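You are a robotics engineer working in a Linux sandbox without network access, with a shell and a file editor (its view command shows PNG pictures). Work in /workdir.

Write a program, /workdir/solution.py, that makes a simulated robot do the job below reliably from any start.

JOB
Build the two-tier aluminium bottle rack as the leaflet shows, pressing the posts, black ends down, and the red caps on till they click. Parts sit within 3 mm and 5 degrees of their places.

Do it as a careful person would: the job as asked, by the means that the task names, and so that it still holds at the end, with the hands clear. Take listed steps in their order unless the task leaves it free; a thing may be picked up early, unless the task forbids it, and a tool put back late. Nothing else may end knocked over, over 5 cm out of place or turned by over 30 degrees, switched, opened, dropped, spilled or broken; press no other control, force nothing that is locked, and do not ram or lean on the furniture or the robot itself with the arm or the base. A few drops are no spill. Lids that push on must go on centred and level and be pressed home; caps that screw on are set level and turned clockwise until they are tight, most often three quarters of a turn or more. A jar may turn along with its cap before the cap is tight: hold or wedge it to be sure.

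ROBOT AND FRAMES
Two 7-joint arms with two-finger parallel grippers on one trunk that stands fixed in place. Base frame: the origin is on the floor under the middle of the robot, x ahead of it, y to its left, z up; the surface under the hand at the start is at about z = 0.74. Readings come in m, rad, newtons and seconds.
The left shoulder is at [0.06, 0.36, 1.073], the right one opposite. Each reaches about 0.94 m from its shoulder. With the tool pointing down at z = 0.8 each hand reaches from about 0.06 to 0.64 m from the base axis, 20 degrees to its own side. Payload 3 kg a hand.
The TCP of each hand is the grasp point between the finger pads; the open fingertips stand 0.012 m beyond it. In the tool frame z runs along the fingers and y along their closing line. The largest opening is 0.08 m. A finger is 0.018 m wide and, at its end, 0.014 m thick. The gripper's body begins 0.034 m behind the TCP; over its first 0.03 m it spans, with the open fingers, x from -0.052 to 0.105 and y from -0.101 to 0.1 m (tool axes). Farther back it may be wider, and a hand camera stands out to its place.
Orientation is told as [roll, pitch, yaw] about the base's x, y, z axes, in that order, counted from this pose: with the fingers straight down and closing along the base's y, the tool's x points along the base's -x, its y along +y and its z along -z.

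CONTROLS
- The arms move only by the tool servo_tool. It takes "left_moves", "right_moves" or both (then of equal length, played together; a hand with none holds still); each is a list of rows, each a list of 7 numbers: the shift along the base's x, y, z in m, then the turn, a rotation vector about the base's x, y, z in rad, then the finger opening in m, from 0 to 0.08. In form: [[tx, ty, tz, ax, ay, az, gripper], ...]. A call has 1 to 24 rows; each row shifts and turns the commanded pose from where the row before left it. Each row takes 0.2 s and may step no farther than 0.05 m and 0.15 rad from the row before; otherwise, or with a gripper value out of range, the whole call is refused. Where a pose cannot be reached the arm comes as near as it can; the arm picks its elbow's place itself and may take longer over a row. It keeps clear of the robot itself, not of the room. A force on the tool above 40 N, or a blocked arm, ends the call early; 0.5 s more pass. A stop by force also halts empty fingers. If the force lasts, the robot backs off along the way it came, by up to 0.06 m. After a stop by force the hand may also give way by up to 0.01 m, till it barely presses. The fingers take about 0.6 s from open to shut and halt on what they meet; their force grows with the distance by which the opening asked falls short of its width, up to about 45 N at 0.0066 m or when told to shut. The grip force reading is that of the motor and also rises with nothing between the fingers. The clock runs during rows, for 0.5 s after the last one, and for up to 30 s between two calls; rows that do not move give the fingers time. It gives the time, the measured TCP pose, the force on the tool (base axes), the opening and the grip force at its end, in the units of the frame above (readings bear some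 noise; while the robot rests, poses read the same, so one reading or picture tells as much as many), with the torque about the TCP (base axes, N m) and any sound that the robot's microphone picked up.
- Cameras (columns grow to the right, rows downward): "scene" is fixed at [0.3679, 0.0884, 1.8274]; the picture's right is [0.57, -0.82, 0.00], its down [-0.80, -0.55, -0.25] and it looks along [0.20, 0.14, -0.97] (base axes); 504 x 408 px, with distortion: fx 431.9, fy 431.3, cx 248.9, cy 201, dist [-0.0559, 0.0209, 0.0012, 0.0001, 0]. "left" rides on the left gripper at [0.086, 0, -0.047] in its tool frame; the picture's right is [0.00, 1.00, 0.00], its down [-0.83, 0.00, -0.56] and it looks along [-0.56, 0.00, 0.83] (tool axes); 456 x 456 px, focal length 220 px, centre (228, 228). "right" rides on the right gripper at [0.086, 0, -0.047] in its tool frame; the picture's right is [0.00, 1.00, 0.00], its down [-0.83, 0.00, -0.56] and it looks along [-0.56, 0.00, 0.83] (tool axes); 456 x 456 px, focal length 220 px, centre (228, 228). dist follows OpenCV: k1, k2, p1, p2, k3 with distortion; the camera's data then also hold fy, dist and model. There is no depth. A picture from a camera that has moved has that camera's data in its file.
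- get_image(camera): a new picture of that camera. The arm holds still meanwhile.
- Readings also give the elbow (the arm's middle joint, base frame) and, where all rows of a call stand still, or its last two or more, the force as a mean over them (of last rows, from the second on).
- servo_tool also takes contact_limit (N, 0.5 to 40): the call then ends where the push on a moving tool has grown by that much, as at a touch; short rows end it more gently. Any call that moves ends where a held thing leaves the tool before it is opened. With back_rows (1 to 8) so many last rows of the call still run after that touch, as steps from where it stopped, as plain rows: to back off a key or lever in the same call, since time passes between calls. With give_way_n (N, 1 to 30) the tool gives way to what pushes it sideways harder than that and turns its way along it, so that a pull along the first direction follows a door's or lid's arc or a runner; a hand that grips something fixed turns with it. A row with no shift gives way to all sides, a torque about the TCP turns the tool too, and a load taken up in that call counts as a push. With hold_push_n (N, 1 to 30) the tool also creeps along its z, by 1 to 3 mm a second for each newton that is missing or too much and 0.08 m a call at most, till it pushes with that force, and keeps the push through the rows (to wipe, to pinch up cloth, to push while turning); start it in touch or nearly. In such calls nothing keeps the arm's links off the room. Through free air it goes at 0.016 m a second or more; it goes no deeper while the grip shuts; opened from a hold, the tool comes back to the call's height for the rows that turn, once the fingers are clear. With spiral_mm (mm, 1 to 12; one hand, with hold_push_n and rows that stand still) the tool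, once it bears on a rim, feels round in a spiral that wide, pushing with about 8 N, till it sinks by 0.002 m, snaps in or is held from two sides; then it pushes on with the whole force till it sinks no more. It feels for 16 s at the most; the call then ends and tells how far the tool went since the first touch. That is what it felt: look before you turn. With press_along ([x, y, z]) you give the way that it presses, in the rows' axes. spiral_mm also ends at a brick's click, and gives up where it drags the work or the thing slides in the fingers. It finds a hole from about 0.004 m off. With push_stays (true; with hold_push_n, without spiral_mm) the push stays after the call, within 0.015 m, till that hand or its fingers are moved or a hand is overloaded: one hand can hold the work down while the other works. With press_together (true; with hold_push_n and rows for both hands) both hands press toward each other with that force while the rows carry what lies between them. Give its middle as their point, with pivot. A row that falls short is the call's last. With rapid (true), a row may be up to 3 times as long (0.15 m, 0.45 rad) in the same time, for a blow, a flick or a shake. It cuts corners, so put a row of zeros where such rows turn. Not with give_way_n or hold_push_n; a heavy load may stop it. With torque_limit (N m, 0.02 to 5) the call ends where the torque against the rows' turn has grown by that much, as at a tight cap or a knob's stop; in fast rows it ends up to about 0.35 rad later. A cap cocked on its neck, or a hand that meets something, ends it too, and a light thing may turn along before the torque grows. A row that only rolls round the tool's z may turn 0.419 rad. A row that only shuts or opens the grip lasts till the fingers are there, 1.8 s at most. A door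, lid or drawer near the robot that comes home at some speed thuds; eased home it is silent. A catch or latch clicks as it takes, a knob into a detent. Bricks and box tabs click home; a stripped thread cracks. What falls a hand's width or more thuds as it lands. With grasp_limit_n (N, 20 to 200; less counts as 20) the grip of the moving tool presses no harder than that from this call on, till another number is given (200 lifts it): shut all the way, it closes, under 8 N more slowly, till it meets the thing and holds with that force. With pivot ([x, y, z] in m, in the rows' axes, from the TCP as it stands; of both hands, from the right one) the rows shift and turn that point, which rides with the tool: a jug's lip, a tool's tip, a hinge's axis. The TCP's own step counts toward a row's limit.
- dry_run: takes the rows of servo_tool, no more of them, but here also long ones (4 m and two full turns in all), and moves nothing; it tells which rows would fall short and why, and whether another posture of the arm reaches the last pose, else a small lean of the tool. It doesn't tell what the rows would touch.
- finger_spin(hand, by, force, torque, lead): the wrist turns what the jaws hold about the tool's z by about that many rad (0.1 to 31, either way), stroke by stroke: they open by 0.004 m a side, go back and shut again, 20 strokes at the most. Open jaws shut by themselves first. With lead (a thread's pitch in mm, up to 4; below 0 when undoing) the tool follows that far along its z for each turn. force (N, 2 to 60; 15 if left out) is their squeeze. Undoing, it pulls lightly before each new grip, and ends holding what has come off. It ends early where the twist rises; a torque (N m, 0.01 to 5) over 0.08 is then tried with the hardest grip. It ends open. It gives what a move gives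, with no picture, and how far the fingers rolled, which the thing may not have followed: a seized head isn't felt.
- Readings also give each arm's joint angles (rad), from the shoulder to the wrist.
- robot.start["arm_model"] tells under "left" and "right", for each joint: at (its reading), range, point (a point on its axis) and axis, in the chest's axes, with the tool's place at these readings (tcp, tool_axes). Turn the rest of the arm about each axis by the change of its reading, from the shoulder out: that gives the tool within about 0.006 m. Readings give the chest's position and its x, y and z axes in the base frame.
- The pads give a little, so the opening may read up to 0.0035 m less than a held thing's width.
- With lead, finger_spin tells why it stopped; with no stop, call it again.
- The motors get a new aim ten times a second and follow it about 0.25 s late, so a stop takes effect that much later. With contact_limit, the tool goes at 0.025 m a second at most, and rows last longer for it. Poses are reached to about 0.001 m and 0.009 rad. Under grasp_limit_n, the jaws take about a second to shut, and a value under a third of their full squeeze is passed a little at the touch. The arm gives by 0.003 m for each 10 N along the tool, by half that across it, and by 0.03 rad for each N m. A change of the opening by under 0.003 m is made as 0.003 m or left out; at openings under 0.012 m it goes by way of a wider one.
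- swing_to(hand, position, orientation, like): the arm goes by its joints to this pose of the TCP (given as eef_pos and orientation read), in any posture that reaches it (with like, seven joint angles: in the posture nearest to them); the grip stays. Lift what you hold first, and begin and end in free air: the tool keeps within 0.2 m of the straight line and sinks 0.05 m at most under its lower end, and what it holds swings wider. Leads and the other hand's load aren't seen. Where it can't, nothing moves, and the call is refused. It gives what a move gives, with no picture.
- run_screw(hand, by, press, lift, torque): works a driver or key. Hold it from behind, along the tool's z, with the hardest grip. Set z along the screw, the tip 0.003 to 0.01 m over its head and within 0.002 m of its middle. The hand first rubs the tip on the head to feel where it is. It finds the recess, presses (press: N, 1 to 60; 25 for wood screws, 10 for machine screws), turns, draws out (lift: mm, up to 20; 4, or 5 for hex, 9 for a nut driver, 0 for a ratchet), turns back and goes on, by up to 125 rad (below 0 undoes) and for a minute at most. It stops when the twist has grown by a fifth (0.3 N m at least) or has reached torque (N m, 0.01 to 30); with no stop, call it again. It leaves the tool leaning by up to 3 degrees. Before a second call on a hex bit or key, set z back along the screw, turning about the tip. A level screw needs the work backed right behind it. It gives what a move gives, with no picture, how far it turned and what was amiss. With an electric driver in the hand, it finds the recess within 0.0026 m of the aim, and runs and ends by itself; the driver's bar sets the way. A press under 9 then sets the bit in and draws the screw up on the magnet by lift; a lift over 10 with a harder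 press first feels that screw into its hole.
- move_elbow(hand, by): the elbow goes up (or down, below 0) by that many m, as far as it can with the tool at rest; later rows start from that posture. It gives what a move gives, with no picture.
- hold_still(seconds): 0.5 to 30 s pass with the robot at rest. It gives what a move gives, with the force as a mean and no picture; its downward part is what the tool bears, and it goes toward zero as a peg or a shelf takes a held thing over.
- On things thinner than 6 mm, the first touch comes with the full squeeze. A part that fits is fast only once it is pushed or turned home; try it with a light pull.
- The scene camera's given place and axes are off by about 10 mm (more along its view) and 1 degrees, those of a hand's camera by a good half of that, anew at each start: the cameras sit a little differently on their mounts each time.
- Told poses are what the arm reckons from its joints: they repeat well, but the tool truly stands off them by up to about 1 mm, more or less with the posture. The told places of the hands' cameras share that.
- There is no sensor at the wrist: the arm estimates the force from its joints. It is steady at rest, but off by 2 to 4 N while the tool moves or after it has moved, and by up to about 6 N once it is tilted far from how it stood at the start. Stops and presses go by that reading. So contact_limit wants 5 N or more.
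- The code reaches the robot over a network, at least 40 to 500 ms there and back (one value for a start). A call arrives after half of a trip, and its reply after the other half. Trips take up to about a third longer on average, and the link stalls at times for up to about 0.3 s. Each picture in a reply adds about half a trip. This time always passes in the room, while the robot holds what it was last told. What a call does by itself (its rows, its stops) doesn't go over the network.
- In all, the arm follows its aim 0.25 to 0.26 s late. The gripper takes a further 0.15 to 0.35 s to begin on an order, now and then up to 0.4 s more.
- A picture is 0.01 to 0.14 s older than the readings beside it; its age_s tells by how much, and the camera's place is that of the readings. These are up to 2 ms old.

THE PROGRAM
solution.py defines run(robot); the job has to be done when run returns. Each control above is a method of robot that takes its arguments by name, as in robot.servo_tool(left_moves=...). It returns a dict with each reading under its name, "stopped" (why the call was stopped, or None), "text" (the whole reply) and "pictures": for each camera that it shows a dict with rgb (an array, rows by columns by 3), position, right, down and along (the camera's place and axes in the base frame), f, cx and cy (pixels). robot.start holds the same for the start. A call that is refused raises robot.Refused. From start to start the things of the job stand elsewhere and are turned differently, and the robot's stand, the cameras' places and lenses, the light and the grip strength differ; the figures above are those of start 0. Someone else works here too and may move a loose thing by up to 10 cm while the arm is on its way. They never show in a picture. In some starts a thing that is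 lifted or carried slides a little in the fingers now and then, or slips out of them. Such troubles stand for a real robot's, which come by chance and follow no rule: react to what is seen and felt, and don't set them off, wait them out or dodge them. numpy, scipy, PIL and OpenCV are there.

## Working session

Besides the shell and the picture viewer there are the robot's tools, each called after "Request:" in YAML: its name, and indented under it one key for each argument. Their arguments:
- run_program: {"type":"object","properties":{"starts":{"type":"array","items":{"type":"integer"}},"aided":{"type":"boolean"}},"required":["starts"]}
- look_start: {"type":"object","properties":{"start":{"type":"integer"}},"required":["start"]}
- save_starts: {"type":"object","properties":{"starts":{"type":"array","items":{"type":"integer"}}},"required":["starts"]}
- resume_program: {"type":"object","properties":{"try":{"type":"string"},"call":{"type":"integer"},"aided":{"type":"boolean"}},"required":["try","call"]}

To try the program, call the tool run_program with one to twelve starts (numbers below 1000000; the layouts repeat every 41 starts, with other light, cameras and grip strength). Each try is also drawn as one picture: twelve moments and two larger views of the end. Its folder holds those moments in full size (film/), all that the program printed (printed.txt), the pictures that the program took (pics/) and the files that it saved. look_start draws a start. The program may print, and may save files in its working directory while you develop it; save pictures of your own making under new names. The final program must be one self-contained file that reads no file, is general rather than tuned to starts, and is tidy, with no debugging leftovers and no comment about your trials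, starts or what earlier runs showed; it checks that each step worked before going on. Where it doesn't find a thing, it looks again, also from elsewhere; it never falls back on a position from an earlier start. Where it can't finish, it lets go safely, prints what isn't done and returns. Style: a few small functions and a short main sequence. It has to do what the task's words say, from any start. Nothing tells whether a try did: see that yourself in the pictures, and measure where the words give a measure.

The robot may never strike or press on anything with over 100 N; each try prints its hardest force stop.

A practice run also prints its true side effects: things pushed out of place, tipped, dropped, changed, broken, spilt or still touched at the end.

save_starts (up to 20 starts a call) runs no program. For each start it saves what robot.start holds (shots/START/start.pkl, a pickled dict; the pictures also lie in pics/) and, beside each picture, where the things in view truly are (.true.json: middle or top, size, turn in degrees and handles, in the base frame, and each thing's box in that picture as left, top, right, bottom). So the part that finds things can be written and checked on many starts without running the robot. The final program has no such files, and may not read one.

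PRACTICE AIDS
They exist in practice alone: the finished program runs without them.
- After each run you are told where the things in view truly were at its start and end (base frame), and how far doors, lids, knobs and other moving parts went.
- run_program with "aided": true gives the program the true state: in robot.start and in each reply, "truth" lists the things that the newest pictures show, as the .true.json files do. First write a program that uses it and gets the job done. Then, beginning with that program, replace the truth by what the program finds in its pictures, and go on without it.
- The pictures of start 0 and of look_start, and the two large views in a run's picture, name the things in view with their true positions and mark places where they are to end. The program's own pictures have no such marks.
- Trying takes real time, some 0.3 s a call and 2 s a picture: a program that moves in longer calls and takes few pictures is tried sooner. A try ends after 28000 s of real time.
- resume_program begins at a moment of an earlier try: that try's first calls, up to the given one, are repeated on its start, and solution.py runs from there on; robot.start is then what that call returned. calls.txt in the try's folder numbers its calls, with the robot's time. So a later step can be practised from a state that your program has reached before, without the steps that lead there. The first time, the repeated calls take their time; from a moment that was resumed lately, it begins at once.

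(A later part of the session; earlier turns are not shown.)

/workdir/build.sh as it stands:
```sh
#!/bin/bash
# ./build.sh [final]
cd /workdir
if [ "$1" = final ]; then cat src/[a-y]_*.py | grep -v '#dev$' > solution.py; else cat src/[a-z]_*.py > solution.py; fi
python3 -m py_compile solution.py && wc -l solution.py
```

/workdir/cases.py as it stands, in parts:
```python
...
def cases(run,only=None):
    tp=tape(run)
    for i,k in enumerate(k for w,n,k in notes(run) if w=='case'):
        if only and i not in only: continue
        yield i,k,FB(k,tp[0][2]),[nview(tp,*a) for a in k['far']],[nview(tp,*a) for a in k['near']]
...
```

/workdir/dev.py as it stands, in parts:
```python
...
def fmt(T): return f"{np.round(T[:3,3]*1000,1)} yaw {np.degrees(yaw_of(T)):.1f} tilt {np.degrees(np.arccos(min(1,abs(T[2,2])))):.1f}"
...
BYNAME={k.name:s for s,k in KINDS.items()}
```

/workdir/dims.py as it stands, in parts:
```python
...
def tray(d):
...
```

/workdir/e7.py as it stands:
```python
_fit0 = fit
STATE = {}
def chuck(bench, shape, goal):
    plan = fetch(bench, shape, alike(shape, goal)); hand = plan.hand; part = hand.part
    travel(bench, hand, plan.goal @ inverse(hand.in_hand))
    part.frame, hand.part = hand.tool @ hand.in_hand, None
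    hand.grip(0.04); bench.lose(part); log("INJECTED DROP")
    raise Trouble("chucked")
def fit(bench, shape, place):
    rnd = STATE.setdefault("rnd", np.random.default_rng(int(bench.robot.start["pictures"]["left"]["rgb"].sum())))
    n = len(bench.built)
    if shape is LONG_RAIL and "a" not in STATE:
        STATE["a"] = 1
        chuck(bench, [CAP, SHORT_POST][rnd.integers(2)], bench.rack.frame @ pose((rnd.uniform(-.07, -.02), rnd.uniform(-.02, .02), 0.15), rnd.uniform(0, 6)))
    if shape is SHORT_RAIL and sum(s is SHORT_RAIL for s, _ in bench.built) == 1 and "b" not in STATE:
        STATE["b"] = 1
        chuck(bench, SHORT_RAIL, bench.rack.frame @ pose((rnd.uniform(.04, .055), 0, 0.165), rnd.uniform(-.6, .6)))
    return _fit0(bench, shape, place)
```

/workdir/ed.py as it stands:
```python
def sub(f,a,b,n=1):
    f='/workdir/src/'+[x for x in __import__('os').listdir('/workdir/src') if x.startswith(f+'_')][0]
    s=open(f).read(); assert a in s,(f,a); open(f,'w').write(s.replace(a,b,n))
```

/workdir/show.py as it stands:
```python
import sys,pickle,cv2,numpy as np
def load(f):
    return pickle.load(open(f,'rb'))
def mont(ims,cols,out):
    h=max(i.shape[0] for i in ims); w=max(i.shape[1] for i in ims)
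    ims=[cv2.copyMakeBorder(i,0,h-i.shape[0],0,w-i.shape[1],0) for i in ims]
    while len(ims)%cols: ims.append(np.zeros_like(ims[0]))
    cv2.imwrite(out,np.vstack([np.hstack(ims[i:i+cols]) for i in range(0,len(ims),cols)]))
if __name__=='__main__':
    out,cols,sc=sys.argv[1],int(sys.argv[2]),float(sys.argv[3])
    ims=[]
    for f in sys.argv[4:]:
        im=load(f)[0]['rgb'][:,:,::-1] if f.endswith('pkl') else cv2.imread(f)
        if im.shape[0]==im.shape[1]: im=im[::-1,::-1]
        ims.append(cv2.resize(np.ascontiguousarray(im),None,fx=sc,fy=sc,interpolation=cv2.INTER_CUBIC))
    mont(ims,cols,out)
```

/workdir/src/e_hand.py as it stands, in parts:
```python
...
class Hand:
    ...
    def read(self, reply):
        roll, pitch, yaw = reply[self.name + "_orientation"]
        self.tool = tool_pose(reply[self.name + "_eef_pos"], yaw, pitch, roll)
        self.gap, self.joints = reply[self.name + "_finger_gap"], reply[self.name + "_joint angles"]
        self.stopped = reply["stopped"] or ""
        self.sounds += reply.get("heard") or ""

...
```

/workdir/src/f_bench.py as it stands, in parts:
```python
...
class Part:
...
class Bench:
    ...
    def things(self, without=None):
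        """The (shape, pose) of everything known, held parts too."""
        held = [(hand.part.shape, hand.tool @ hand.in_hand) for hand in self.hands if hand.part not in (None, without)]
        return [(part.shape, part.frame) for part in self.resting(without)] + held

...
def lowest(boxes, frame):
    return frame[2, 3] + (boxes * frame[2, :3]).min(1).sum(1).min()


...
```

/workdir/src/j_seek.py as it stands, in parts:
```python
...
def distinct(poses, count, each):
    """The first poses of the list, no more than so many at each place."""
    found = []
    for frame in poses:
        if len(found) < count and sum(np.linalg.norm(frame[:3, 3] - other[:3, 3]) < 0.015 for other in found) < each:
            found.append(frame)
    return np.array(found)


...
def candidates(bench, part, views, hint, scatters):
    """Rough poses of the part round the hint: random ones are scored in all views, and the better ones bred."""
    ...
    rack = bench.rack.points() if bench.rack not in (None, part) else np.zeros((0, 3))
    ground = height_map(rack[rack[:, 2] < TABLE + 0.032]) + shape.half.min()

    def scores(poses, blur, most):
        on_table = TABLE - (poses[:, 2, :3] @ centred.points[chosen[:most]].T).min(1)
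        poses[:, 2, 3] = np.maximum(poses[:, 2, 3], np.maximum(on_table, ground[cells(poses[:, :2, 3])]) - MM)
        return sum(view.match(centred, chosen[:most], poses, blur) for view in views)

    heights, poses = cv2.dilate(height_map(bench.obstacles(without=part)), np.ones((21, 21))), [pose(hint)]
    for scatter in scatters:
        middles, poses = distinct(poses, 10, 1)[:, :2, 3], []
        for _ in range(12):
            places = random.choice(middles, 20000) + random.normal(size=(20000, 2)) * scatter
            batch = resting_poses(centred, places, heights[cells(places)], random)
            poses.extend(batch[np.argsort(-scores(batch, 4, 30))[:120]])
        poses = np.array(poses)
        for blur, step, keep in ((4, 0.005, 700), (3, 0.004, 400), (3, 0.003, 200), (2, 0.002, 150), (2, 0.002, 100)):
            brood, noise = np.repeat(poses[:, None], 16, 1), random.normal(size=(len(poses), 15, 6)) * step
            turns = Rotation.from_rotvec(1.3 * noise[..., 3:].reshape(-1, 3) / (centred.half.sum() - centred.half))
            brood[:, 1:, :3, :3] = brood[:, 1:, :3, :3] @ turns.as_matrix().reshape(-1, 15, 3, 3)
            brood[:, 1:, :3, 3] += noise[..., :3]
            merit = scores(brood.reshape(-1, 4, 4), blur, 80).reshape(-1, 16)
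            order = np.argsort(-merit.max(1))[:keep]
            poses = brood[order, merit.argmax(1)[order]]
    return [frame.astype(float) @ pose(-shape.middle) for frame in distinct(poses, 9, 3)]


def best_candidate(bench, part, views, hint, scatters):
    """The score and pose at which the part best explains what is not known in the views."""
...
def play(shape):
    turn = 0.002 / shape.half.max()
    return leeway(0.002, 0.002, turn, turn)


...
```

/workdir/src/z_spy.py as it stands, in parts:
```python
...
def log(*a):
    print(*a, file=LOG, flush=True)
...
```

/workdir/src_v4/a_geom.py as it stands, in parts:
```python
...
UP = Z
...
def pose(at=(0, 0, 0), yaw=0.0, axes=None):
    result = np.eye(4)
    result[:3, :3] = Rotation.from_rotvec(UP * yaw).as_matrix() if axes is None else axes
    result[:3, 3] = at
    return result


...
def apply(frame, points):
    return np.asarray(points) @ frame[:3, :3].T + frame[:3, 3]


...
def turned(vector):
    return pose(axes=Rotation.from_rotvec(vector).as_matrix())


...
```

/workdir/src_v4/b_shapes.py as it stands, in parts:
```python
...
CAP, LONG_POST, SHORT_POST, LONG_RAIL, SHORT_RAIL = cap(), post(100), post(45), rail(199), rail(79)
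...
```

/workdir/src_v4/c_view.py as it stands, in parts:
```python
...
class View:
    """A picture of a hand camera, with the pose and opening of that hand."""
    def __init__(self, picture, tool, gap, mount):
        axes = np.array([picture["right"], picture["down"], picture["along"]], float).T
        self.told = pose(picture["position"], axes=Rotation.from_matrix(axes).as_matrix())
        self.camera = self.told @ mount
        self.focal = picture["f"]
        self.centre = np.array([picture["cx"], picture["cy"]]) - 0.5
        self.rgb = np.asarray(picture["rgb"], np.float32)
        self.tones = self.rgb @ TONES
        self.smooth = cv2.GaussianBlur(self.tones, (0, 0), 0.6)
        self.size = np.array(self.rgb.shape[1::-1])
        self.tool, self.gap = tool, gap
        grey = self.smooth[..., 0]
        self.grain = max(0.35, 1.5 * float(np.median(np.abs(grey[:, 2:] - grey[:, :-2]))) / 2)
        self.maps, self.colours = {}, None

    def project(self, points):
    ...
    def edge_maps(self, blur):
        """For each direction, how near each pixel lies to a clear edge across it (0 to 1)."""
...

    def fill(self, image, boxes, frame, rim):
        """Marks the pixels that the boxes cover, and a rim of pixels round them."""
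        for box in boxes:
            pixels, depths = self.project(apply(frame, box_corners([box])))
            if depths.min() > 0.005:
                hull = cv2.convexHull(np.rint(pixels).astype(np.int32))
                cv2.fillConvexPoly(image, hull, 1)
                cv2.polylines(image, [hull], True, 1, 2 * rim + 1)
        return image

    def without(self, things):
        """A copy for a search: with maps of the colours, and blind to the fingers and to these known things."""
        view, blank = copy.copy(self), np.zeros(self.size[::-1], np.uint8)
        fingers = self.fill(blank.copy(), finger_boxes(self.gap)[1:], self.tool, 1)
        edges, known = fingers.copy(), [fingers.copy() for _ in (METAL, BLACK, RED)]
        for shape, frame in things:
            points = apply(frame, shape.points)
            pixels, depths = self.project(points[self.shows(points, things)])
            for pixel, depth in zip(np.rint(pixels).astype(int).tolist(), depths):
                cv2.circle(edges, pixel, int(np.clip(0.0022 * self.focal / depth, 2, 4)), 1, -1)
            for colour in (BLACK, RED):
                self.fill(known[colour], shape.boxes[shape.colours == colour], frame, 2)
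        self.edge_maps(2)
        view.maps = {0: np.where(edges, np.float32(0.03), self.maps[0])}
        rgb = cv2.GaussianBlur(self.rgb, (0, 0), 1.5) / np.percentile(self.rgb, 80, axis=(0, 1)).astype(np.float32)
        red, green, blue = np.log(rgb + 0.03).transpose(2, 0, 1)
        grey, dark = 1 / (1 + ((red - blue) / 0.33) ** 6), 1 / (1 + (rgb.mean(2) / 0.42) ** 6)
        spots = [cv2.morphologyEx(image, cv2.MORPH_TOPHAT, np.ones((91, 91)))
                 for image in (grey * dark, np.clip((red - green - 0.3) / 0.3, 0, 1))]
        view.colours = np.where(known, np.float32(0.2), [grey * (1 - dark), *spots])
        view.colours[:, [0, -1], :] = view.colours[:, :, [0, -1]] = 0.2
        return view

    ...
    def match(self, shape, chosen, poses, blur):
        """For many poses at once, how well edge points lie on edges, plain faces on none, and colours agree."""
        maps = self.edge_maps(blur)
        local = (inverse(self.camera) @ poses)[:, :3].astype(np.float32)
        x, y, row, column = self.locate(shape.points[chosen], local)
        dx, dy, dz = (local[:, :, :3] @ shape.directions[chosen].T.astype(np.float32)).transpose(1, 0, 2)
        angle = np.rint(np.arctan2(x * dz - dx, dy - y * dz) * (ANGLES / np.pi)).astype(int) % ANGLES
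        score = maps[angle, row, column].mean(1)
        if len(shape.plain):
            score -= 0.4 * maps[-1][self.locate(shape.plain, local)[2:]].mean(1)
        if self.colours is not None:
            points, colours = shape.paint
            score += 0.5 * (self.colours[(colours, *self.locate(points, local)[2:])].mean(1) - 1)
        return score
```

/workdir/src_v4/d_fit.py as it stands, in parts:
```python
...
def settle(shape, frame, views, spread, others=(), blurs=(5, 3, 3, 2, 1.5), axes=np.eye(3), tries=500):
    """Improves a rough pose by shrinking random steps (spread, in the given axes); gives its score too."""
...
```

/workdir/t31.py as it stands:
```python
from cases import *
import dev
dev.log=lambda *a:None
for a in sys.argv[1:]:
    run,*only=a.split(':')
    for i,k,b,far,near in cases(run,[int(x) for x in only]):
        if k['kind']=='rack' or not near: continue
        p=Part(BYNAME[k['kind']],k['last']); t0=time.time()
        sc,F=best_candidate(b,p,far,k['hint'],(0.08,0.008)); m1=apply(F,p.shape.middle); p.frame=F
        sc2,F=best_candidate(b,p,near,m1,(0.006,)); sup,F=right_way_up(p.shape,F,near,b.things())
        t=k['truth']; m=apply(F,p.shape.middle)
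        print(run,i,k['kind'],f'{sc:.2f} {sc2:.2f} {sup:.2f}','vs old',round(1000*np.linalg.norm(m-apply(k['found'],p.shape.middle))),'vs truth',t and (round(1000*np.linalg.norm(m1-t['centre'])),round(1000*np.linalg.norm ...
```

```bash
cd /workdir && cat > t33.py <<'E'
from cases import *
import dev
dev.log=lambda *a:None
for run,idx in (('025_start2',1),('025_start3',1),('024_start19',1)):
    i,k,b,far,near=next(cases(run,[idx])); p=Part(SHORT_RAIL,k['last']); t=k['truth']
    V=[v.without(b.things()) for v in far]; print(run,t['centre'],fmt(b.rack.frame))
    for F in candidates(b,p,V,k['hint'],(0.08,0.008)):
        s,G=settle(SHORT_RAIL,F,V,play(SHORT_RAIL),b.things(),(2,2,1.5)); print('  ',np.round(apply(F,SHORT_RAIL.middle)*1000),np.round(F[:3,0],1),round(s,2),np.round(apply(G,SHORT_RAIL.middle)*1000))
E
python3 t33.py
```

```text
025_start2 [0.444, 0.083, 0.778] [437.1 129.8 739.8] yaw -90.4 tilt 0.4
   [403.  88. 775.] [ 0.1 -1.  -0. ] 0.45 [404.  88. 773.]
   [403.  88. 777.] [ 0. -1. -0.] 0.46 [405.  88. 775.]
   [404.  88. 775.] [ 0. -1. -0.] 0.42 [406.  87. 770.]
025_start3 [0.401, 0.126, 0.778] [391.1 170.3 741.2] yaw -90.5 tilt 0.2
   [470. -32. 750.] [-0.1 -1.  -0. ] 0.22 [470. -34. 748.]
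   [472. -13. 750.] [-0. -1. -0.] 0.23 [471. -15. 745.]
   [473. -20. 750.] [-0. -1.  0.] 0.32 [472. -21. 746.]
   [473. -36. 750.] [-0. -1.  0.] 0.25 [471. -35. 746.]
   [474. -17. 750.] [-0.1 -1.  -0. ] 0.24 [471. -17. 746.]
   [354. 120. 781.] [-0.3 -0.9  0. ] 0.32 [354. 120. 782.]
   [354. 119. 781.] [-0.3 -0.9  0.1] 0.34 [354. 119. 782.]
   [353. 120. 780.] [-0.3 -1.   0. ] 0.3 [355. 121. 782.]
   [471.  -4. 750.] [-0. -1. -0.] 0.24 [470.  -6. 746.]
024_start19 [0.408, 0.106, 0.778] [396.  143.7 742.1] yaw -89.6 tilt 0.5
   [373. 107. 779.] [-0.3  0.6 -0.8] 0.46 [373. 108. 779.]
   [372. 105. 778.] [-0.3  0.6 -0.8] 0.49 [373. 107. 779.]
   [374. 109. 785.] [-0.3  0.6 -0.8] 0.4 [374. 109. 781.]
   [360. 117. 790.] [-0.3  0.6 -0.8] 0.39 [359. 117. 789.]
   [377. 100. 794.] [-0.4  0.6 -0.7] 0.44 [376. 103. 790.]
   [353. 100. 785.] [-0.   0.9 -0.4] 0.33 [352. 101. 784.]
   [354. 103. 782.] [-0.1  0.9 -0.5] 0.34 [352. 104. 783.]
   [351. 100. 788.] [-0.2  0.8 -0.5] 0.35 [350. 102. 787.]
   [387.  96. 783.] [-0.5  0.7 -0.5] 0.41 [388.  99. 779.]
```

```bash
cd /workdir && python3 - <<'E'
from ed import sub
sub('j','''    found = []
    for frame in poses:
        if len(found) < count and sum(np.linalg.norm(frame[:3, 3] - other[:3, 3]) < 0.015 for other in found) < each:
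            found.append(frame)
    return np.array(found)
''','''    places, kept = poses[:, :3, 3], []
    for number, place in enumerate(places):
        if len(kept) < count and (np.linalg.norm(places[kept] - place, axis=1) < 0.015).sum() < each:
            kept.append(number)
    return poses[kept]
''')
sub('j','''np.ones((21, 21))), [pose(hint)]''','''np.ones((21, 21))), pose(hint)[None]''')
sub('j','''            order = np.argsort(-merit.max(1))[:keep]
            poses = brood[order, merit.argmax(1)[order]]
''','''            order = np.argsort(-merit.max(1))
            poses = distinct(brood[order, merit.argmax(1)[order]], keep, keep // 5 if scatter > 0.01 else keep // 3)
''')
sub('c','''        self.maps, self.colours = {}, None
''','''        self.maps, self.colours, self.roof = {}, None, None
''')
sub('c','''    def fill(self, image, boxes, frame, rim):''','''    def fill(self, image, boxes, frame, rim, value=1):''')
sub('c','''                cv2.fillConvexPoly(image, hull, 1)
                cv2.polylines(image, [hull], True, 1, 2 * rim + 1)
''','''                cv2.fillConvexPoly(image, hull, value)
                cv2.polylines(image, [hull], True, value, 2 * rim + 1)
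''')
sub('c','''        self.edge_maps(2)
''','''        view.roof = np.zeros(blank.shape, np.float32)
        undersides = [(lowest(box[None], frame), box, frame) for shape, frame in things for box in shape.boxes]
        for height, box, frame in sorted(undersides, key=lambda item: item[0]):
            self.fill(view.roof, [box], frame, 0, height)
        self.edge_maps(2)
''')
sub('c','''        score = maps[angle, row, column].mean(1)
''','''        covered = self.roof is not None and self.roof[row, column] > poses[:, 2, 3:] + 0.05
        score = np.where(covered, 0.25, maps[angle, row, column]).mean(1)
''')
s=open('t31.py').read()
s=s.replace("p=Part(BYNAME[k['kind']],k['last']);","p=Part(BYNAME[k['kind']],pose(k['hint']+0.1*UP));")
open('t31.py','w').write(s)
E
python3 t33.py; (timeout 400 python3 t31.py 025_start2:0:1:2 025_start3:0:1:2:3 024_start22 > p1.txt 2>&1 & timeout 400 python3 t31.py 024_start19:0:1:2:3 024_start36:0:1:2:3 024_start39:0:1 025_start1 > p2.txt 2>&1; wait); cat p1.txt p2.txt | grep -v 'vs old 0 '
```

```text
025_start2 [0.444, 0.083, 0.778] [437.1 129.8 739.8] yaw -90.4 tilt 0.4
   [408.  87. 776.] [-0.  -0.9 -0.4] 0.38 [406.  86. 775.]
   [407.  87. 777.] [-0.1 -0.9 -0.4] 0.36 [405.  83. 772.]
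   [403.  89. 778.] [ 0. -1. -0.] 0.42 [404.  88. 773.]
   [416.  78. 779.] [0.2 1.  0.2] 0.49 [417.  78. 779.]
   [394.  92. 775.] [-0.2 -1.  -0. ] 0.43 [393.  91. 770.]
   [389.  90. 777.] [-0.1 -1.  -0.1] 0.39 [388.  90. 777.]
   [407. 104. 784.] [-0.2  0.8 -0.6] 0.34 [406. 104. 783.]
   [411.  81. 790.] [-0.1  1.   0.1] 0.38 [411.  80. 788.]
   [388.  87. 775.] [ 0.1 -1.   0.1] 0.35 [387.  87. 777.]
025_start3 [0.401, 0.126, 0.778] [391.1 170.3 741.2] yaw -90.5 tilt 0.2
   [470. -29. 751.] [-0. -1. -0.] 0.24 [471. -33. 747.]
   [471. -27. 751.] [-0. -1. -0.] 0.24 [471. -28. 748.]
   [471. -32. 750.] [0.1 1.  0. ] 0.24 [470. -34. 745.]
   [471. -13. 750.] [-0. -1.  0.] 0.29 [472. -15. 744.]
   [471. -14. 750.] [-0. -1.  0.] 0.32 [472. -15. 744.]
   [470. -12. 750.] [ 0. -1. -0.] 0.31 [472. -14. 745.]
   [354. 121. 780.] [ 0.3  0.9 -0.1] 0.33 [355. 120. 782.]
   [354. 118. 780.] [-0.3 -0.9  0.1] 0.3 [355. 119. 782.]
   [355. 122. 780.] [ 0.3  0.9 -0. ] 0.34 [355. 121. 781.]
024_start19 [0.408, 0.106, 0.778] [396.  143.7 742.1] yaw -89.6 tilt 0.5
   [374. 110. 780.] [-0.3  0.6 -0.8] 0.44 [372. 110. 779.]
   [372. 109. 780.] [ 0.3 -0.6  0.7] 0.49 [373. 108. 778.]
   [382. 105. 778.] [-0.5  0.7 -0.5] 0.39 [380. 107. 778.]
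   [378. 103. 795.] [-0.3  0.6 -0.8] 0.43 [378. 101. 792.]
   [386. 104. 780.] [-0.6  0.7 -0.4] 0.47 [387. 104. 776.]
   [367.  99. 781.] [-0.2  0.8 -0.6] 0.32 [368.  99. 782.]
   [387. 101. 781.] [-0.6  0.7 -0.4] 0.46 [386. 103. 778.]
   [365.  97. 778.] [-0.   0.9 -0.5] 0.32 [366.  96. 779.]
   [349. 101. 780.] [-0.   0.9 -0.5] 0.37 [348. 101. 779.]
025_start2 1 short rail 0.49 0.68 0.63 vs old 44 vs truth (27, 1) 23s
025_start2 2 short rail 0.48 0.67 0.62 vs old 39 vs truth (32, 1) 23s
025_start3 1 short rail 0.34 0.46 0.44 vs old 28 vs truth (47, 4) 23s
024_start22 3 long rail 0.47 0.50 0.29 vs old 123 vs truth (132, 123) 22s
024_start19 0 long post 0.72 0.74 0.74 vs old 1 vs truth (2, 1) 25s
024_start19 1 short rail 0.49 0.40 0.31 vs old 30 vs truth (35, 31) 23s
024_start19 3 short rail 0.38 0.40 0.32 vs old 37 vs truth (55, 37) 22s
025_start1 1 short rail 0.50 0.54 0.56 vs old 8 vs truth (41, 7) 20s
```

```bash
cd /workdir && (python3 plan_all.py $(seq 0 19) > p1.txt & python3 plan_all.py $(seq 20 39) > p2.txt; wait); cat p1.txt p2.txt | grep -v 's $' | cut -c1-150; ./build.sh; cat > t34.py <<'E'
from cases import *
import dev,os
dev.log=lambda *a:None
V=sys.argv[1]
if 'R' not in V:
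    w0=View.without
    def w(s,t): v=w0(s,t); v.roof=None; return v
    View.without=w
if 'D' not in V:
    d0=dev.distinct
    dev.distinct=lambda p,c,e: d0(p,c,e) if c<20 else p[:c]
for run in sys.argv[2:]:
    prev=None
    for i,k,b,far,near in cases(run):
        t=k['truth']
        if k['kind']=='rack' or not near or len(far)<3: continue
        m0=np.array(t['centre']) if t and 'rail' in k['kind'] else apply(k['found'],BYNAME[k['kind']].middle)
        if np.linalg.norm(m0[:2]-k['hint'][:2])>0.25 or prev is not None and np.linalg.norm(prev-m0)<0.01: continue
        prev=m0; p=Part(BYNAME[k['kind']],pose(k['hint']+0.1*UP))
        sc,F=best_candidate(b,p,far,k['hint'],(0.08,0.008))
        print(V,run,i,k['kind'],f'{sc:.2f}',round(1000*np.linalg.norm(apply(F,p.shape.middle)-m0)),flush=True)
E
R="017_start5 017_start31 022_start34 024_start19 024_start22 024_start36 024_start38 024_start39 025_start1 025_start2 025_start3"; nohup sh -c "for v in - D DR; do OMP_NUM_THREADS=1 python3 t34.py \$v $R; done" > p3.txt 2>&1 &
```

```text
22 1s long po r 0.4 s0.0 [ 0 0 82];
30 2s long po r 0.4 s0.0 [ 0 0 90];
31 2s shelf l 0.0 s0.3 [ 0 0 26];
37 2s shelf l 0.0 s0.1 [ 0 0 20];
1673 solution.py
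```

Request:
run_program:
  starts: [47,48,50,52,54,55]

```text
start 47: the program ran to its end; ended at 903 s after 481 calls; force stops 0; side effects: none; picture: runs/026_start47/film.png
truly, at the start (base frame, m): rack base frame middle [0.564, 0.211, 0.765], turned -34.0 degrees; rack shelf middle [0.532, 0.562, 0.771], turned 131.0 degrees; rack shelf middle [0.738, 0.567, 0.773], turned -90.0 degrees; corner joint middle [0.644, 0.016, 0.775], turned -82.0 degrees; corner joint middle [0.653, -0.045, 0.775], turned -82.0 degrees; corner joint middle [0.661, -0.107, 0.775], turned -82.0 degrees; corner joint middle [0.67, -0.168, 0.775], turned -82.0 degrees; long rail middle [0.555, -0.067, 0.754], turned -82.0 degrees; short rail middle [0.593, -0.001, 0.754], turned -82.0 degrees; long rail middle [0.508, -0.074, 0.754], turned -82.0 degrees; short rail middle [0.61, -0.12, 0.754], turned -82.0 degrees; back guard rail middle [0.704, -0.068, 0.763], turned -82.0 degrees; long post middle [0.739, 0.05, 0.794], turned -82.0 degrees; long post middle [0.746, 0.006, 0.794], turned -82.0 degrees; long post middle [0.752, -0.039, 0.794], turned -82.0 degrees; long post middle [0.758, -0.083, 0.794], turned -82.0 degrees
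truly, at the end (base frame, m): rack base frame middle [0.383, 0.133, 0.765], turned 90.0 degrees; rack shelf middle [0.383, 0.133, 0.779], turned 91.0 degrees; rack shelf middle [0.384, 0.133, 0.903], turned -89.0 degrees; corner joint middle [0.427, 0.03, 0.879], turned 91.0 degrees; corner joint middle [0.426, 0.236, 0.879], turned -180.0 degrees; corner joint middle [0.342, 0.029, 0.879], turned 0.0 degrees; corner joint middle [0.339, 0.235, 0.879], turned -90.0 degrees; long rail middle [0.333, 0.132, 0.878], turned -90.0 degrees; back guard rail middle [0.334, 0.132, 0.938], turned -89.0 degrees; long post middle [0.334, 0.022, 0.818], turned -90.0 degrees; long post middle [0.332, 0.242, 0.818], turned -90.0 degrees; short post middle [0.335, 0.022, 0.915], turned -90.0 degrees; red end cap middle [0.433, 0.244, 0.903], turned -90.0 degrees; short post middle [0.332, 0.242, 0.915], turned -89.0 degrees; red end cap middle [0.434, 0.023, 0.903], turned -89.0 degrees; yellow t-shirt middle [0.593, -0.371, 0.772], its own corners (two of the hem, then the upper outer ends) [[0.514, -0.375, 0.741], [0.586, -0.367, 0.741], [0.642, -0.469, 0.741], [0.538, -0.294, 0.741]], the middle of its top edge [0.677, -0.394, 0.745], 20% lying open
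Trouble: the base frame left the fingers
The rack is built.

start 48: the program ran to its end; ended at 837 s after 453 calls; force stops 0; side effects: none; picture: runs/026_start48/film.png
truly, at the start (base frame, m): rack base frame middle [0.642, 0.235, 0.765], turned -161.0 degrees; rack shelf middle [0.506, 0.49, 0.768], turned 9.0 degrees; rack shelf middle [0.752, 0.532, 0.772], turned 84.0 degrees; corner joint middle [0.68, 0.077, 0.775], turned -90.0 degrees; corner joint middle [0.68, 0.015, 0.775], turned -90.0 degrees; corner joint middle [0.68, -0.047, 0.775], turned -90.0 degrees; corner joint middle [0.68, -0.109, 0.775], turned -90.0 degrees; long rail middle [0.58, 0.007, 0.754], turned -90.0 degrees; short rail middle [0.627, 0.067, 0.754], turned -90.0 degrees; long rail middle [0.533, 0.007, 0.754], turned -90.0 degrees; short rail middle [0.627, -0.053, 0.754], turned -90.0 degrees; back guard rail middle [0.727, -0.015, 0.763], turned -90.0 degrees; long post middle [0.779, 0.098, 0.794], turned -90.0 degrees; long post middle [0.779, 0.053, 0.794], turned -90.0 degrees; long post middle [0.779, 0.008, 0.794], turned -90.0 degrees; long post middle [0.779, -0.037, 0.794], turned -90.0 degrees
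truly, at the end (base frame, m): rack shelf middle [0.386, 0.184, 0.779], turned 90.0 degrees; rack shelf middle [0.385, 0.184, 0.903], turned 90.0 degrees; corner joint middle [0.343, 0.082, 0.879], turned 0.0 degrees; corner joint middle [0.343, 0.287, 0.879], turned -90.0 degrees; corner joint middle [0.428, 0.081, 0.879], turned 90.0 degrees; corner joint middle [0.429, 0.287, 0.879], turned 180.0 degrees; long rail middle [0.336, 0.184, 0.878], turned -90.0 degrees; back guard rail middle [0.336, 0.184, 0.938], turned -90.0 degrees; long post middle [0.336, 0.295, 0.818], turned -90.0 degrees; long post middle [0.335, 0.075, 0.818], turned -90.0 degrees; short post middle [0.336, 0.075, 0.915], turned -90.0 degrees; red end cap middle [0.435, 0.074, 0.903], turned -90.0 degrees; short post middle [0.336, 0.294, 0.915], turned -90.0 degrees; red end cap middle [0.436, 0.294, 0.903], turned -91.0 degrees; yellow t-shirt middle [0.593, -0.32, 0.772], its own corners (two of the hem, then the upper outer ends) [[0.514, -0.325, 0.741], [0.586, -0.317, 0.741], [0.643, -0.419, 0.741], [0.538, -0.244, 0.741]], the middle of its top edge [0.677, -0.343, 0.745], 20% lying open; blue shelf tray middle [0.656, 0.616, 0.749], turned -88.0 degrees
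The rack is built.

start 50: the program ran to its end; ended at 760 s after 446 calls; force stops 0; side effects: none; picture: runs/026_start50/film.png
truly, at the start (base frame, m): rack base frame middle [0.601, 0.137, 0.765], turned 148.0 degrees; rack shelf middle [0.529, 0.465, 0.772], turned -104.0 degrees; rack shelf middle [0.73, 0.487, 0.773], turned -83.0 degrees; corner joint middle [0.68, -0.073, 0.775], turned -90.0 degrees; corner joint middle [0.68, -0.135, 0.775], turned -90.0 degrees; corner joint middle [0.68, -0.197, 0.775], turned -90.0 degrees; corner joint middle [0.68, -0.259, 0.775], turned -90.0 degrees; long rail middle [0.58, -0.143, 0.754], turned -90.0 degrees; short rail middle [0.627, -0.083, 0.754], turned -90.0 degrees; long rail middle [0.533, -0.143, 0.754], turned -90.0 degrees; short rail middle [0.627, -0.203, 0.754], turned -90.0 degrees; back guard rail middle [0.727, -0.165, 0.763], turned -90.0 degrees; long post middle [0.779, -0.052, 0.794], turned -90.0 degrees; long post middle [0.779, -0.097, 0.794], turned -90.0 degrees; long post middle [0.779, -0.142, 0.794], turned -90.0 degrees; long post middle [0.779, -0.187, 0.794], turned -90.0 degrees
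truly, at the end (base frame, m): rack base frame middle [0.406, 0.035, 0.765], turned -90.0 degrees; rack shelf middle [0.405, 0.034, 0.779], turned -89.0 degrees; rack shelf middle [0.405, 0.034, 0.903], turned -89.0 degrees; corner joint middle [0.361, 0.137, 0.879], turned -90.0 degrees; corner joint middle [0.364, -0.069, 0.879], turned 0.0 degrees; corner joint middle [0.447, 0.138, 0.879], turned -180.0 degrees; corner joint middle [0.449, -0.068, 0.879], turned 90.0 degrees; long rail middle [0.356, 0.034, 0.878], turned -89.0 degrees; short rail middle [0.404, 0.144, 0.878], turned -179.0 degrees; back guard rail middle [0.455, 0.035, 0.938], turned -89.0 degrees; long post middle [0.355, 0.144, 0.818], turned -90.0 degrees; long post middle [0.356, -0.076, 0.818], turned -90.0 degrees; long post middle [0.455, 0.145, 0.818], turned -89.0 degrees; short post middle [0.454, 0.145, 0.915], turned -90.0 degrees; red end cap middle [0.354, 0.144, 0.903], turned -90.0 degrees; short post middle [0.456, -0.075, 0.915], turned -90.0 degrees
The rack is built.

start 52: the program ran to its end; ended at 896 s after 524 calls; force stops 0; side effects: none; picture: runs/026_start52/film.png
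truly, at the start (base frame, m): rack base frame middle [0.653, 0.176, 0.765], turned 142.0 degrees; rack shelf middle [0.515, 0.494, 0.77], turned 51.0 degrees; rack shelf middle [0.796, 0.463, 0.768], turned 11.0 degrees; corner joint middle [0.67, -0.049, 0.775], turned -94.0 degrees; corner joint middle [0.666, -0.111, 0.775], turned -94.0 degrees; corner joint middle [0.661, -0.173, 0.775], turned -94.0 degrees; corner joint middle [0.656, -0.235, 0.775], turned -94.0 degrees; long rail middle [0.565, -0.111, 0.754], turned -94.0 degrees; short rail middle [0.617, -0.055, 0.754], turned -94.0 degrees; long rail middle [0.518, -0.108, 0.754], turned -94.0 degrees; short rail middle [0.608, -0.175, 0.754], turned -94.0 degrees; back guard rail middle [0.71, -0.144, 0.763], turned -94.0 degrees; long post middle [0.77, -0.036, 0.794], turned -94.0 degrees; long post middle [0.767, -0.081, 0.794], turned -94.0 degrees; long post middle [0.764, -0.126, 0.794], turned -94.0 degrees; long post middle [0.76, -0.171, 0.794], turned -94.0 degrees
truly, at the end (base frame, m): rack base frame middle [0.391, 0.054, 0.765], turned -90.0 degrees; rack shelf middle [0.392, 0.054, 0.779], turned 90.0 degrees; rack shelf middle [0.391, 0.053, 0.903], turned 90.0 degrees; corner joint middle [0.348, 0.157, 0.879], turned -90.0 degrees; corner joint middle [0.348, -0.049, 0.879], turned 0.0 degrees; corner joint middle [0.434, 0.156, 0.879], turned 180.0 degrees; corner joint middle [0.434, -0.05, 0.879], turned 90.0 degrees; long rail middle [0.341, 0.054, 0.878], turned -90.0 degrees; short rail middle [0.391, 0.164, 0.878], turned -180.0 degrees; back guard rail middle [0.441, 0.053, 0.938], turned -90.0 degrees; long post middle [0.342, -0.056, 0.818], turned -90.0 degrees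; long post middle [0.341, 0.164, 0.818], turned -90.0 degrees; long post middle [0.441, 0.164, 0.818], turned -90.0 degrees; short post middle [0.441, -0.057, 0.915], turned -90.0 degrees; red end cap middle [0.341, -0.056, 0.903], turned -90.0 degrees; short post middle [0.441, 0.163, 0.915], turned -90.0 degrees
Trouble: the corner joint left the fingers
Trouble: the short rail is not where it was
The rack is built.

start 54: the program ran to its end; ended at 767 s after 449 calls; force stops 0; side effects: none; picture: runs/026_start54/film.png
truly, at the start (base frame, m): rack base frame middle [0.661, 0.286, 0.765], turned -125.0 degrees; rack shelf middle [0.509, 0.645, 0.767], turned -11.0 degrees; rack shelf middle [0.729, 0.613, 0.773], turned -97.0 degrees; corner joint middle [0.657, 0.072, 0.775], turned -85.0 degrees; corner joint middle [0.663, 0.011, 0.775], turned -85.0 degrees; corner joint middle [0.668, -0.051, 0.775], turned -85.0 degrees; corner joint middle [0.674, -0.113, 0.775], turned -85.0 degrees; long rail middle [0.564, -0.007, 0.754], turned -85.0 degrees; short rail middle [0.605, 0.058, 0.754], turned -85.0 degrees; long rail middle [0.517, -0.011, 0.754], turned -85.0 degrees; short rail middle [0.616, -0.062, 0.754], turned -85.0 degrees; back guard rail middle [0.712, -0.015, 0.763], turned -85.0 degrees; long post middle [0.754, 0.102, 0.794], turned -85.0 degrees; long post middle [0.758, 0.057, 0.794], turned -85.0 degrees; long post middle [0.762, 0.012, 0.794], turned -85.0 degrees; long post middle [0.766, -0.033, 0.794], turned -85.0 degrees
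truly, at the end (base frame, m): rack base frame middle [0.386, 0.184, 0.765], turned 90.0 degrees; rack shelf middle [0.387, 0.183, 0.779], turned -90.0 degrees; rack shelf middle [0.386, 0.183, 0.903], turned -90.0 degrees; corner joint middle [0.43, 0.286, 0.879], turned 179.0 degrees; corner joint middle [0.428, 0.08, 0.879], turned 90.0 degrees; corner joint middle [0.344, 0.287, 0.879], turned -91.0 degrees; corner joint middle [0.342, 0.08, 0.879], turned 0.0 degrees; long rail middle [0.336, 0.183, 0.878], turned -90.0 degrees; back guard rail middle [0.336, 0.183, 0.938], turned -91.0 degrees; long post middle [0.336, 0.074, 0.818], turned -90.0 degrees; long post middle [0.337, 0.294, 0.818], turned -91.0 degrees; short post middle [0.335, 0.074, 0.915], turned -91.0 degrees; red end cap middle [0.437, 0.293, 0.903], turned -91.0 degrees; short post middle [0.337, 0.294, 0.915], turned -91.0 degrees; red end cap middle [0.435, 0.073, 0.903], turned -90.0 degrees; yellow t-shirt middle [0.593, -0.321, 0.772], its own corners (two of the hem, then the upper outer ends) [[0.514, -0.325, 0.741], [0.586, -0.317, 0.741], [0.642, -0.419, 0.741], [0.538, -0.244, 0.741]], the middle of its top edge [0.677, -0.344, 0.745], 20% lying open
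The rack is built.

start 55: the program ran to its end; ended at 769 s after 451 calls; force stops 0; side effects: none; picture: runs/026_start55/film.png
truly, at the start (base frame, m): rack base frame middle [0.553, 0.143, 0.765], turned -5.0 degrees; rack shelf middle [0.504, 0.436, 0.768], turned -44.0 degrees; rack shelf middle [0.729, 0.487, 0.773], turned -83.0 degrees; corner joint middle [0.655, -0.033, 0.775], turned -85.0 degrees; corner joint middle [0.66, -0.095, 0.775], turned -85.0 degrees; corner joint middle [0.666, -0.157, 0.775], turned -85.0 degrees; corner joint middle [0.671, -0.219, 0.775], turned -85.0 degrees; long rail middle [0.562, -0.112, 0.754], turned -85.0 degrees; short rail middle [0.603, -0.048, 0.754], turned -85.0 degrees; long rail middle [0.515, -0.116, 0.754], turned -85.0 degrees; short rail middle [0.614, -0.168, 0.754], turned -85.0 degrees; back guard rail middle [0.71, -0.121, 0.763], turned -85.0 degrees; long post middle [0.752, -0.004, 0.794], turned -85.0 degrees; long post middle [0.756, -0.049, 0.794], turned -85.0 degrees; long post middle [0.76, -0.094, 0.794], turned -85.0 degrees; long post middle [0.764, -0.139, 0.794], turned -85.0 degrees
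truly, at the end (base frame, m): rack base frame middle [0.392, 0.079, 0.765], turned 90.0 degrees; rack shelf middle [0.393, 0.079, 0.779], turned -90.0 degrees; rack shelf middle [0.393, 0.078, 0.903], turned -90.0 degrees; corner joint middle [0.435, -0.024, 0.879], turned 90.0 degrees; corner joint middle [0.436, 0.182, 0.879], turned 179.0 degrees; corner joint middle [0.349, -0.024, 0.879], turned 0.0 degrees; corner joint middle [0.35, 0.182, 0.879], turned -89.0 degrees; long rail middle [0.342, 0.078, 0.878], turned -90.0 degrees; short rail middle [0.392, 0.189, 0.878], turned -180.0 degrees; back guard rail middle [0.343, 0.078, 0.938], turned -90.0 degrees; long post middle [0.442, 0.189, 0.818], turned -90.0 degrees; long post middle [0.342, 0.189, 0.818], turned -90.0 degrees; long post middle [0.342, -0.031, 0.818], turned -90.0 degrees; short post middle [0.343, 0.189, 0.915], turned -90.0 degrees; red end cap middle [0.442, -0.031, 0.903], turned -90.0 degrees; short post middle [0.342, -0.031, 0.915], turned -90.0 degrees
The rack is built.
```

```bash
cd /workdir && cp -r src src_v5 && cat > chk.py <<'E'
import sys,re,glob
for f in sorted(sum((glob.glob(f'runs/{a}*/log.txt') for a in sys.argv[1:]),[])):
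    L=open(f).read().split('\n'); out=[]; cur=None; n=0; pushes=0
    for l in L:
        if l.startswith('PICK'): cur=' '.join(l.split()[1:3]); pushes=0
        if l.startswith('LEFT TO GO'): pushes+=1
        if l.startswith('PLACED'):
            if pushes>2: out.append(f'{cur}:{pushes}p')
            if cur and ('post' in cur or 'cap' in cur) and 'snap' not in l: out.append(cur+':NOSNAP')
        if l.startswith(('TROUBLE','EXC')): out.append('T:'+l[8:50])
        if 'leant' in l: out.append('LEANT')
        if 'thud' in l or 'pop' in l: out.append('sound:'+re.search('thud|pop',l)[0])
    sup=[(float(m[2]),m[1]) for l in L if (m:=re.match(r'relocate (.*?) (0\.\d+) ',l))]
    hold=sorted(float(l.split()[1]) for l in L if l.startswith('hold '))
    low=sorted(s for s in sup if s[1] not in('rack','corner joint'))[:1]+sorted(s for s in sup if s[1]=='rack')[:1]+sorted(s for s in sup if s[1]=='corner joint')[:1]
    print(f[5:-8],out,low,hold[:2])
E
python3 chk.py 026; cat p3.txt | awk '{n[$1]++; if($NF>12){f[$1]++; print}} END{for(k in n) print k,n[k],f[k]}'
```

```text
026_start47 ['T:the base frame left the fingers', 'long post:3p', 'long post:3p', 'long post:3p', 'red cap:3p', 'short post:3p'] [(0.77, 'base frame'), (0.7, 'rack'), (0.64, 'corner joint')] [0.58, 0.6]
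026_start48 ['long post:3p', 'long post:3p', 'long post:3p', 'red cap:3p', 'red cap:5p'] [(0.73, 'base frame'), (0.54, 'rack'), (0.6, 'corner joint')] [0.48, 0.52]
026_start50 ['corner joint:3p', 'short post:3p'] [(0.63, 'long rail'), (0.51, 'rack'), (0.41, 'corner joint')] [0.41, 0.51]
026_start52 ['long post:3p', 'long post:3p', 'T:the corner joint left the fingers', 'T:the short rail is not where it was'] [(0.48, 'short rail'), (0.63, 'rack'), (0.67, 'corner joint')] [0.52, 0.58]
026_start54 ['long post:3p', 'long post:5p', 'long post:3p', 'long post:3p', 'red cap:3p', 'short post:3p'] [(0.72, 'long rail'), (0.57, 'rack'), (0.56, 'corner joint')] [0.5, 0.52]
026_start55 ['long post:3p', 'long post:3p', 'short post:4p'] [(0.7, 'base frame'), (0.61, 'rack'), (0.56, 'corner joint')] [0.52, 0.55]
- 024_start19 1 short rail 0.49 35
- 024_start22 3 long rail 0.46 126
- 025_start2 1 short rail 0.46 40
- 025_start2 5 short rail 0.37 415
- 025_start2 6 short rail 0.39 40
- 025_start2 10 short rail 0.32 411
- 025_start2 11 short rail 0.51 37
- 025_start2 15 short rail 0.29 422
- 025_start2 16 short rail 0.44 36
- 025_start2 20 short rail 0.35 400
- 025_start2 21 short rail 0.46 30
- 025_start2 25 short rail 0.31 420
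- 025_start2 26 short rail 0.48 37
- 025_start2 30 short rail 0.31 369
- 025_start3 1 short rail 0.34 47
D 017_start31 1 corner joint 0.56 15
D 024_start19 1 short rail 0.48 34
D 024_start22 3 long rail 0.48 132
D 26 3
- 52 15
```

View /workdir/runs/026_start52/film.png

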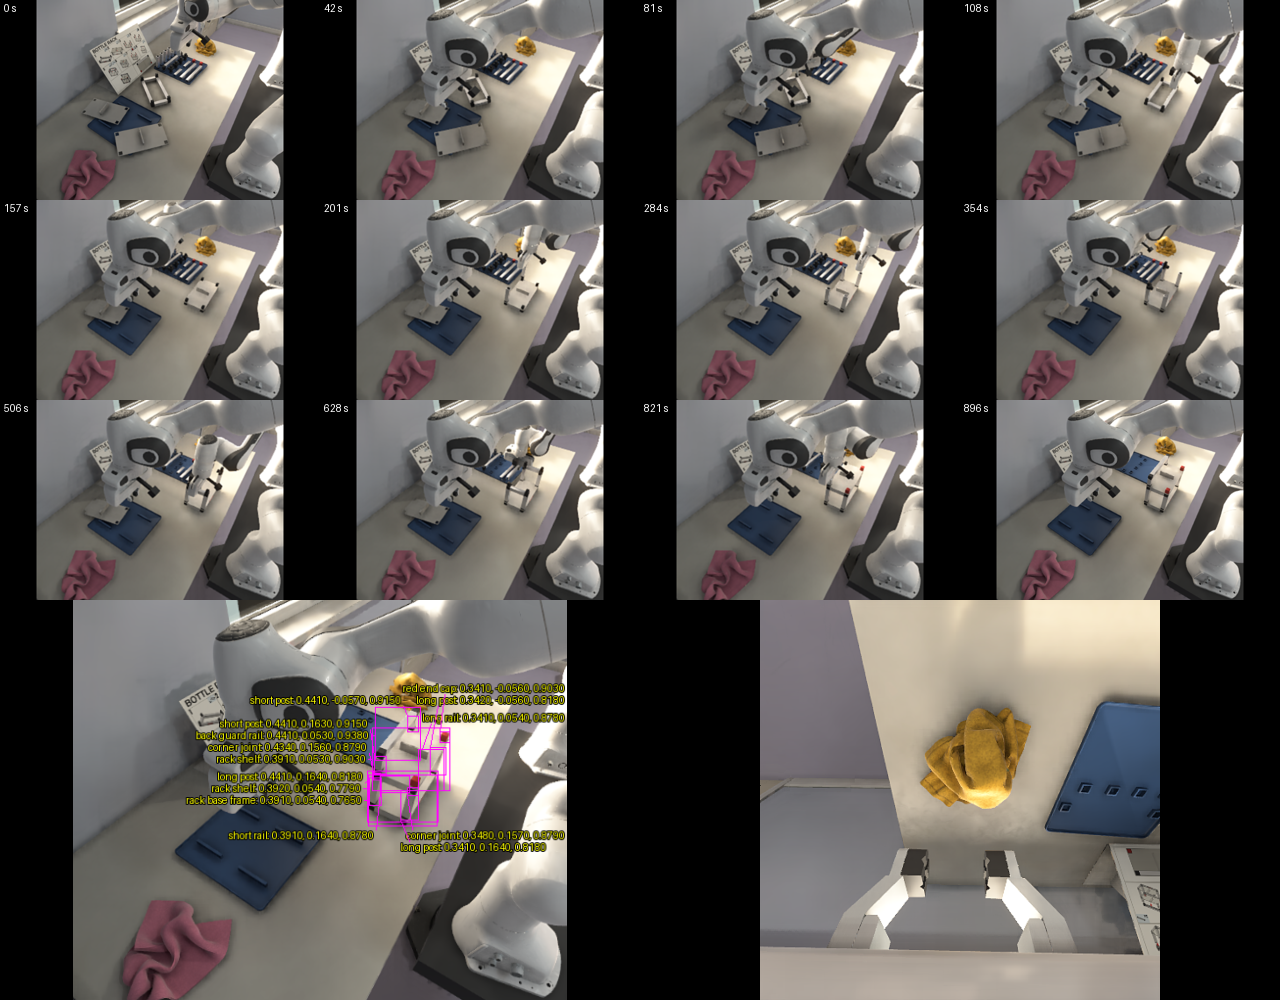

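```bash
cd /workdir && sleep 420; cat p3.txt | grep -v 'start2 \(5\|10\|15\|20\|25\|30\) ' | awk '{n[$1]++; if($NF>12){f[$1]++; s[$1]=s[$1]" "$2":"$3"("$NF")"}} END{for(k in n) print k,n[k],f[k],s[k]}'; pgrep -f t34.py | wc -l; python3 - <<'E'
s=open('e7.py').read()
i=s.index('    if shape is SHORT_RAIL and sum'); j=s.index('    return _fit0')
s=s[:i]+'''    if shape is LONG_POST and "b" not in STATE:
        STATE["b"] = 1
        chuck(bench, LONG_POST, bench.tray.frame @ pose((rnd.uniform(-.08, .08), rnd.uniform(-.12, -.02), 0.075), rnd.uniform(0, 6)) @ turned(X * 0.25))
'''+s[j:]
s=s.replace('if shape is LONG_RAIL and "a"','if shape is SHORT_RAIL and "a"').replace('rnd.uniform(-.07, -.02)','rnd.choice([-1, 1]) * rnd.uniform(.025, .06)')
open('e7.py','w').write(s)
E
```

```text
D 46 10  017_start31:1(15) 024_start19:1(34) 024_start22:3(132) 025_start2:1(40) 025_start2:6(36) 025_start2:11(39) 025_start2:16(39) 025_start2:21(50) 025_start2:26(37) 025_start3:1(47)
- 46 9  024_start19:1(35) 024_start22:3(126) 025_start2:1(40) 025_start2:6(40) 025_start2:11(37) 025_start2:16(36) 025_start2:21(30) 025_start2:26(37) 025_start3:1(47)
DR 19 3  017_start31:1(15) 024_start19:1(35) 024_start22:3(132)
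2
```

```bash
cd /workdir && pkill -f t34.py; cp src_v4/c_view.py src/c_view.py && python3 - <<'E'
from ed import sub
sub('j','''            order = np.argsort(-merit.max(1))
            poses = distinct(brood[order, merit.argmax(1)[order]], keep, keep // 5 if scatter > 0.01 else keep // 3)
''','''            order = np.argsort(-merit.max(1))[:keep]
            poses = brood[order, merit.argmax(1)[order]]
''')
sub('j','''        return sum(view.match(centred, chosen[:most], poses, blur) for view in views)
''','''        level = np.abs(poses[:, 2, :3]).max(1)
        return np.mean([view.match(centred, chosen[:most], poses, blur) for view in views], axis=0) + 0.6 * level
''')
s=open('t34.py').read()
i=s.index("if 'R' not in V"); j=s.index('for run in')
s=s[:i]+s[j:]
s=s.replace("        prev=m0;","        if run=='025_start2' and i>6: continue\n        prev=m0;")
open('t34.py','w').write(s)
E
./exp.sh e7.py; R="017_start5 017_start31 022_start34 024_start19 024_start22 024_start36 024_start38 024_start39 025_start1 025_start2 025_start3 026_start47 026_start52"; nohup sh -c "OMP_NUM_THREADS=1 python3 t34.py L $R" > p3.txt 2>&1 &
```

```text
(no output)
```

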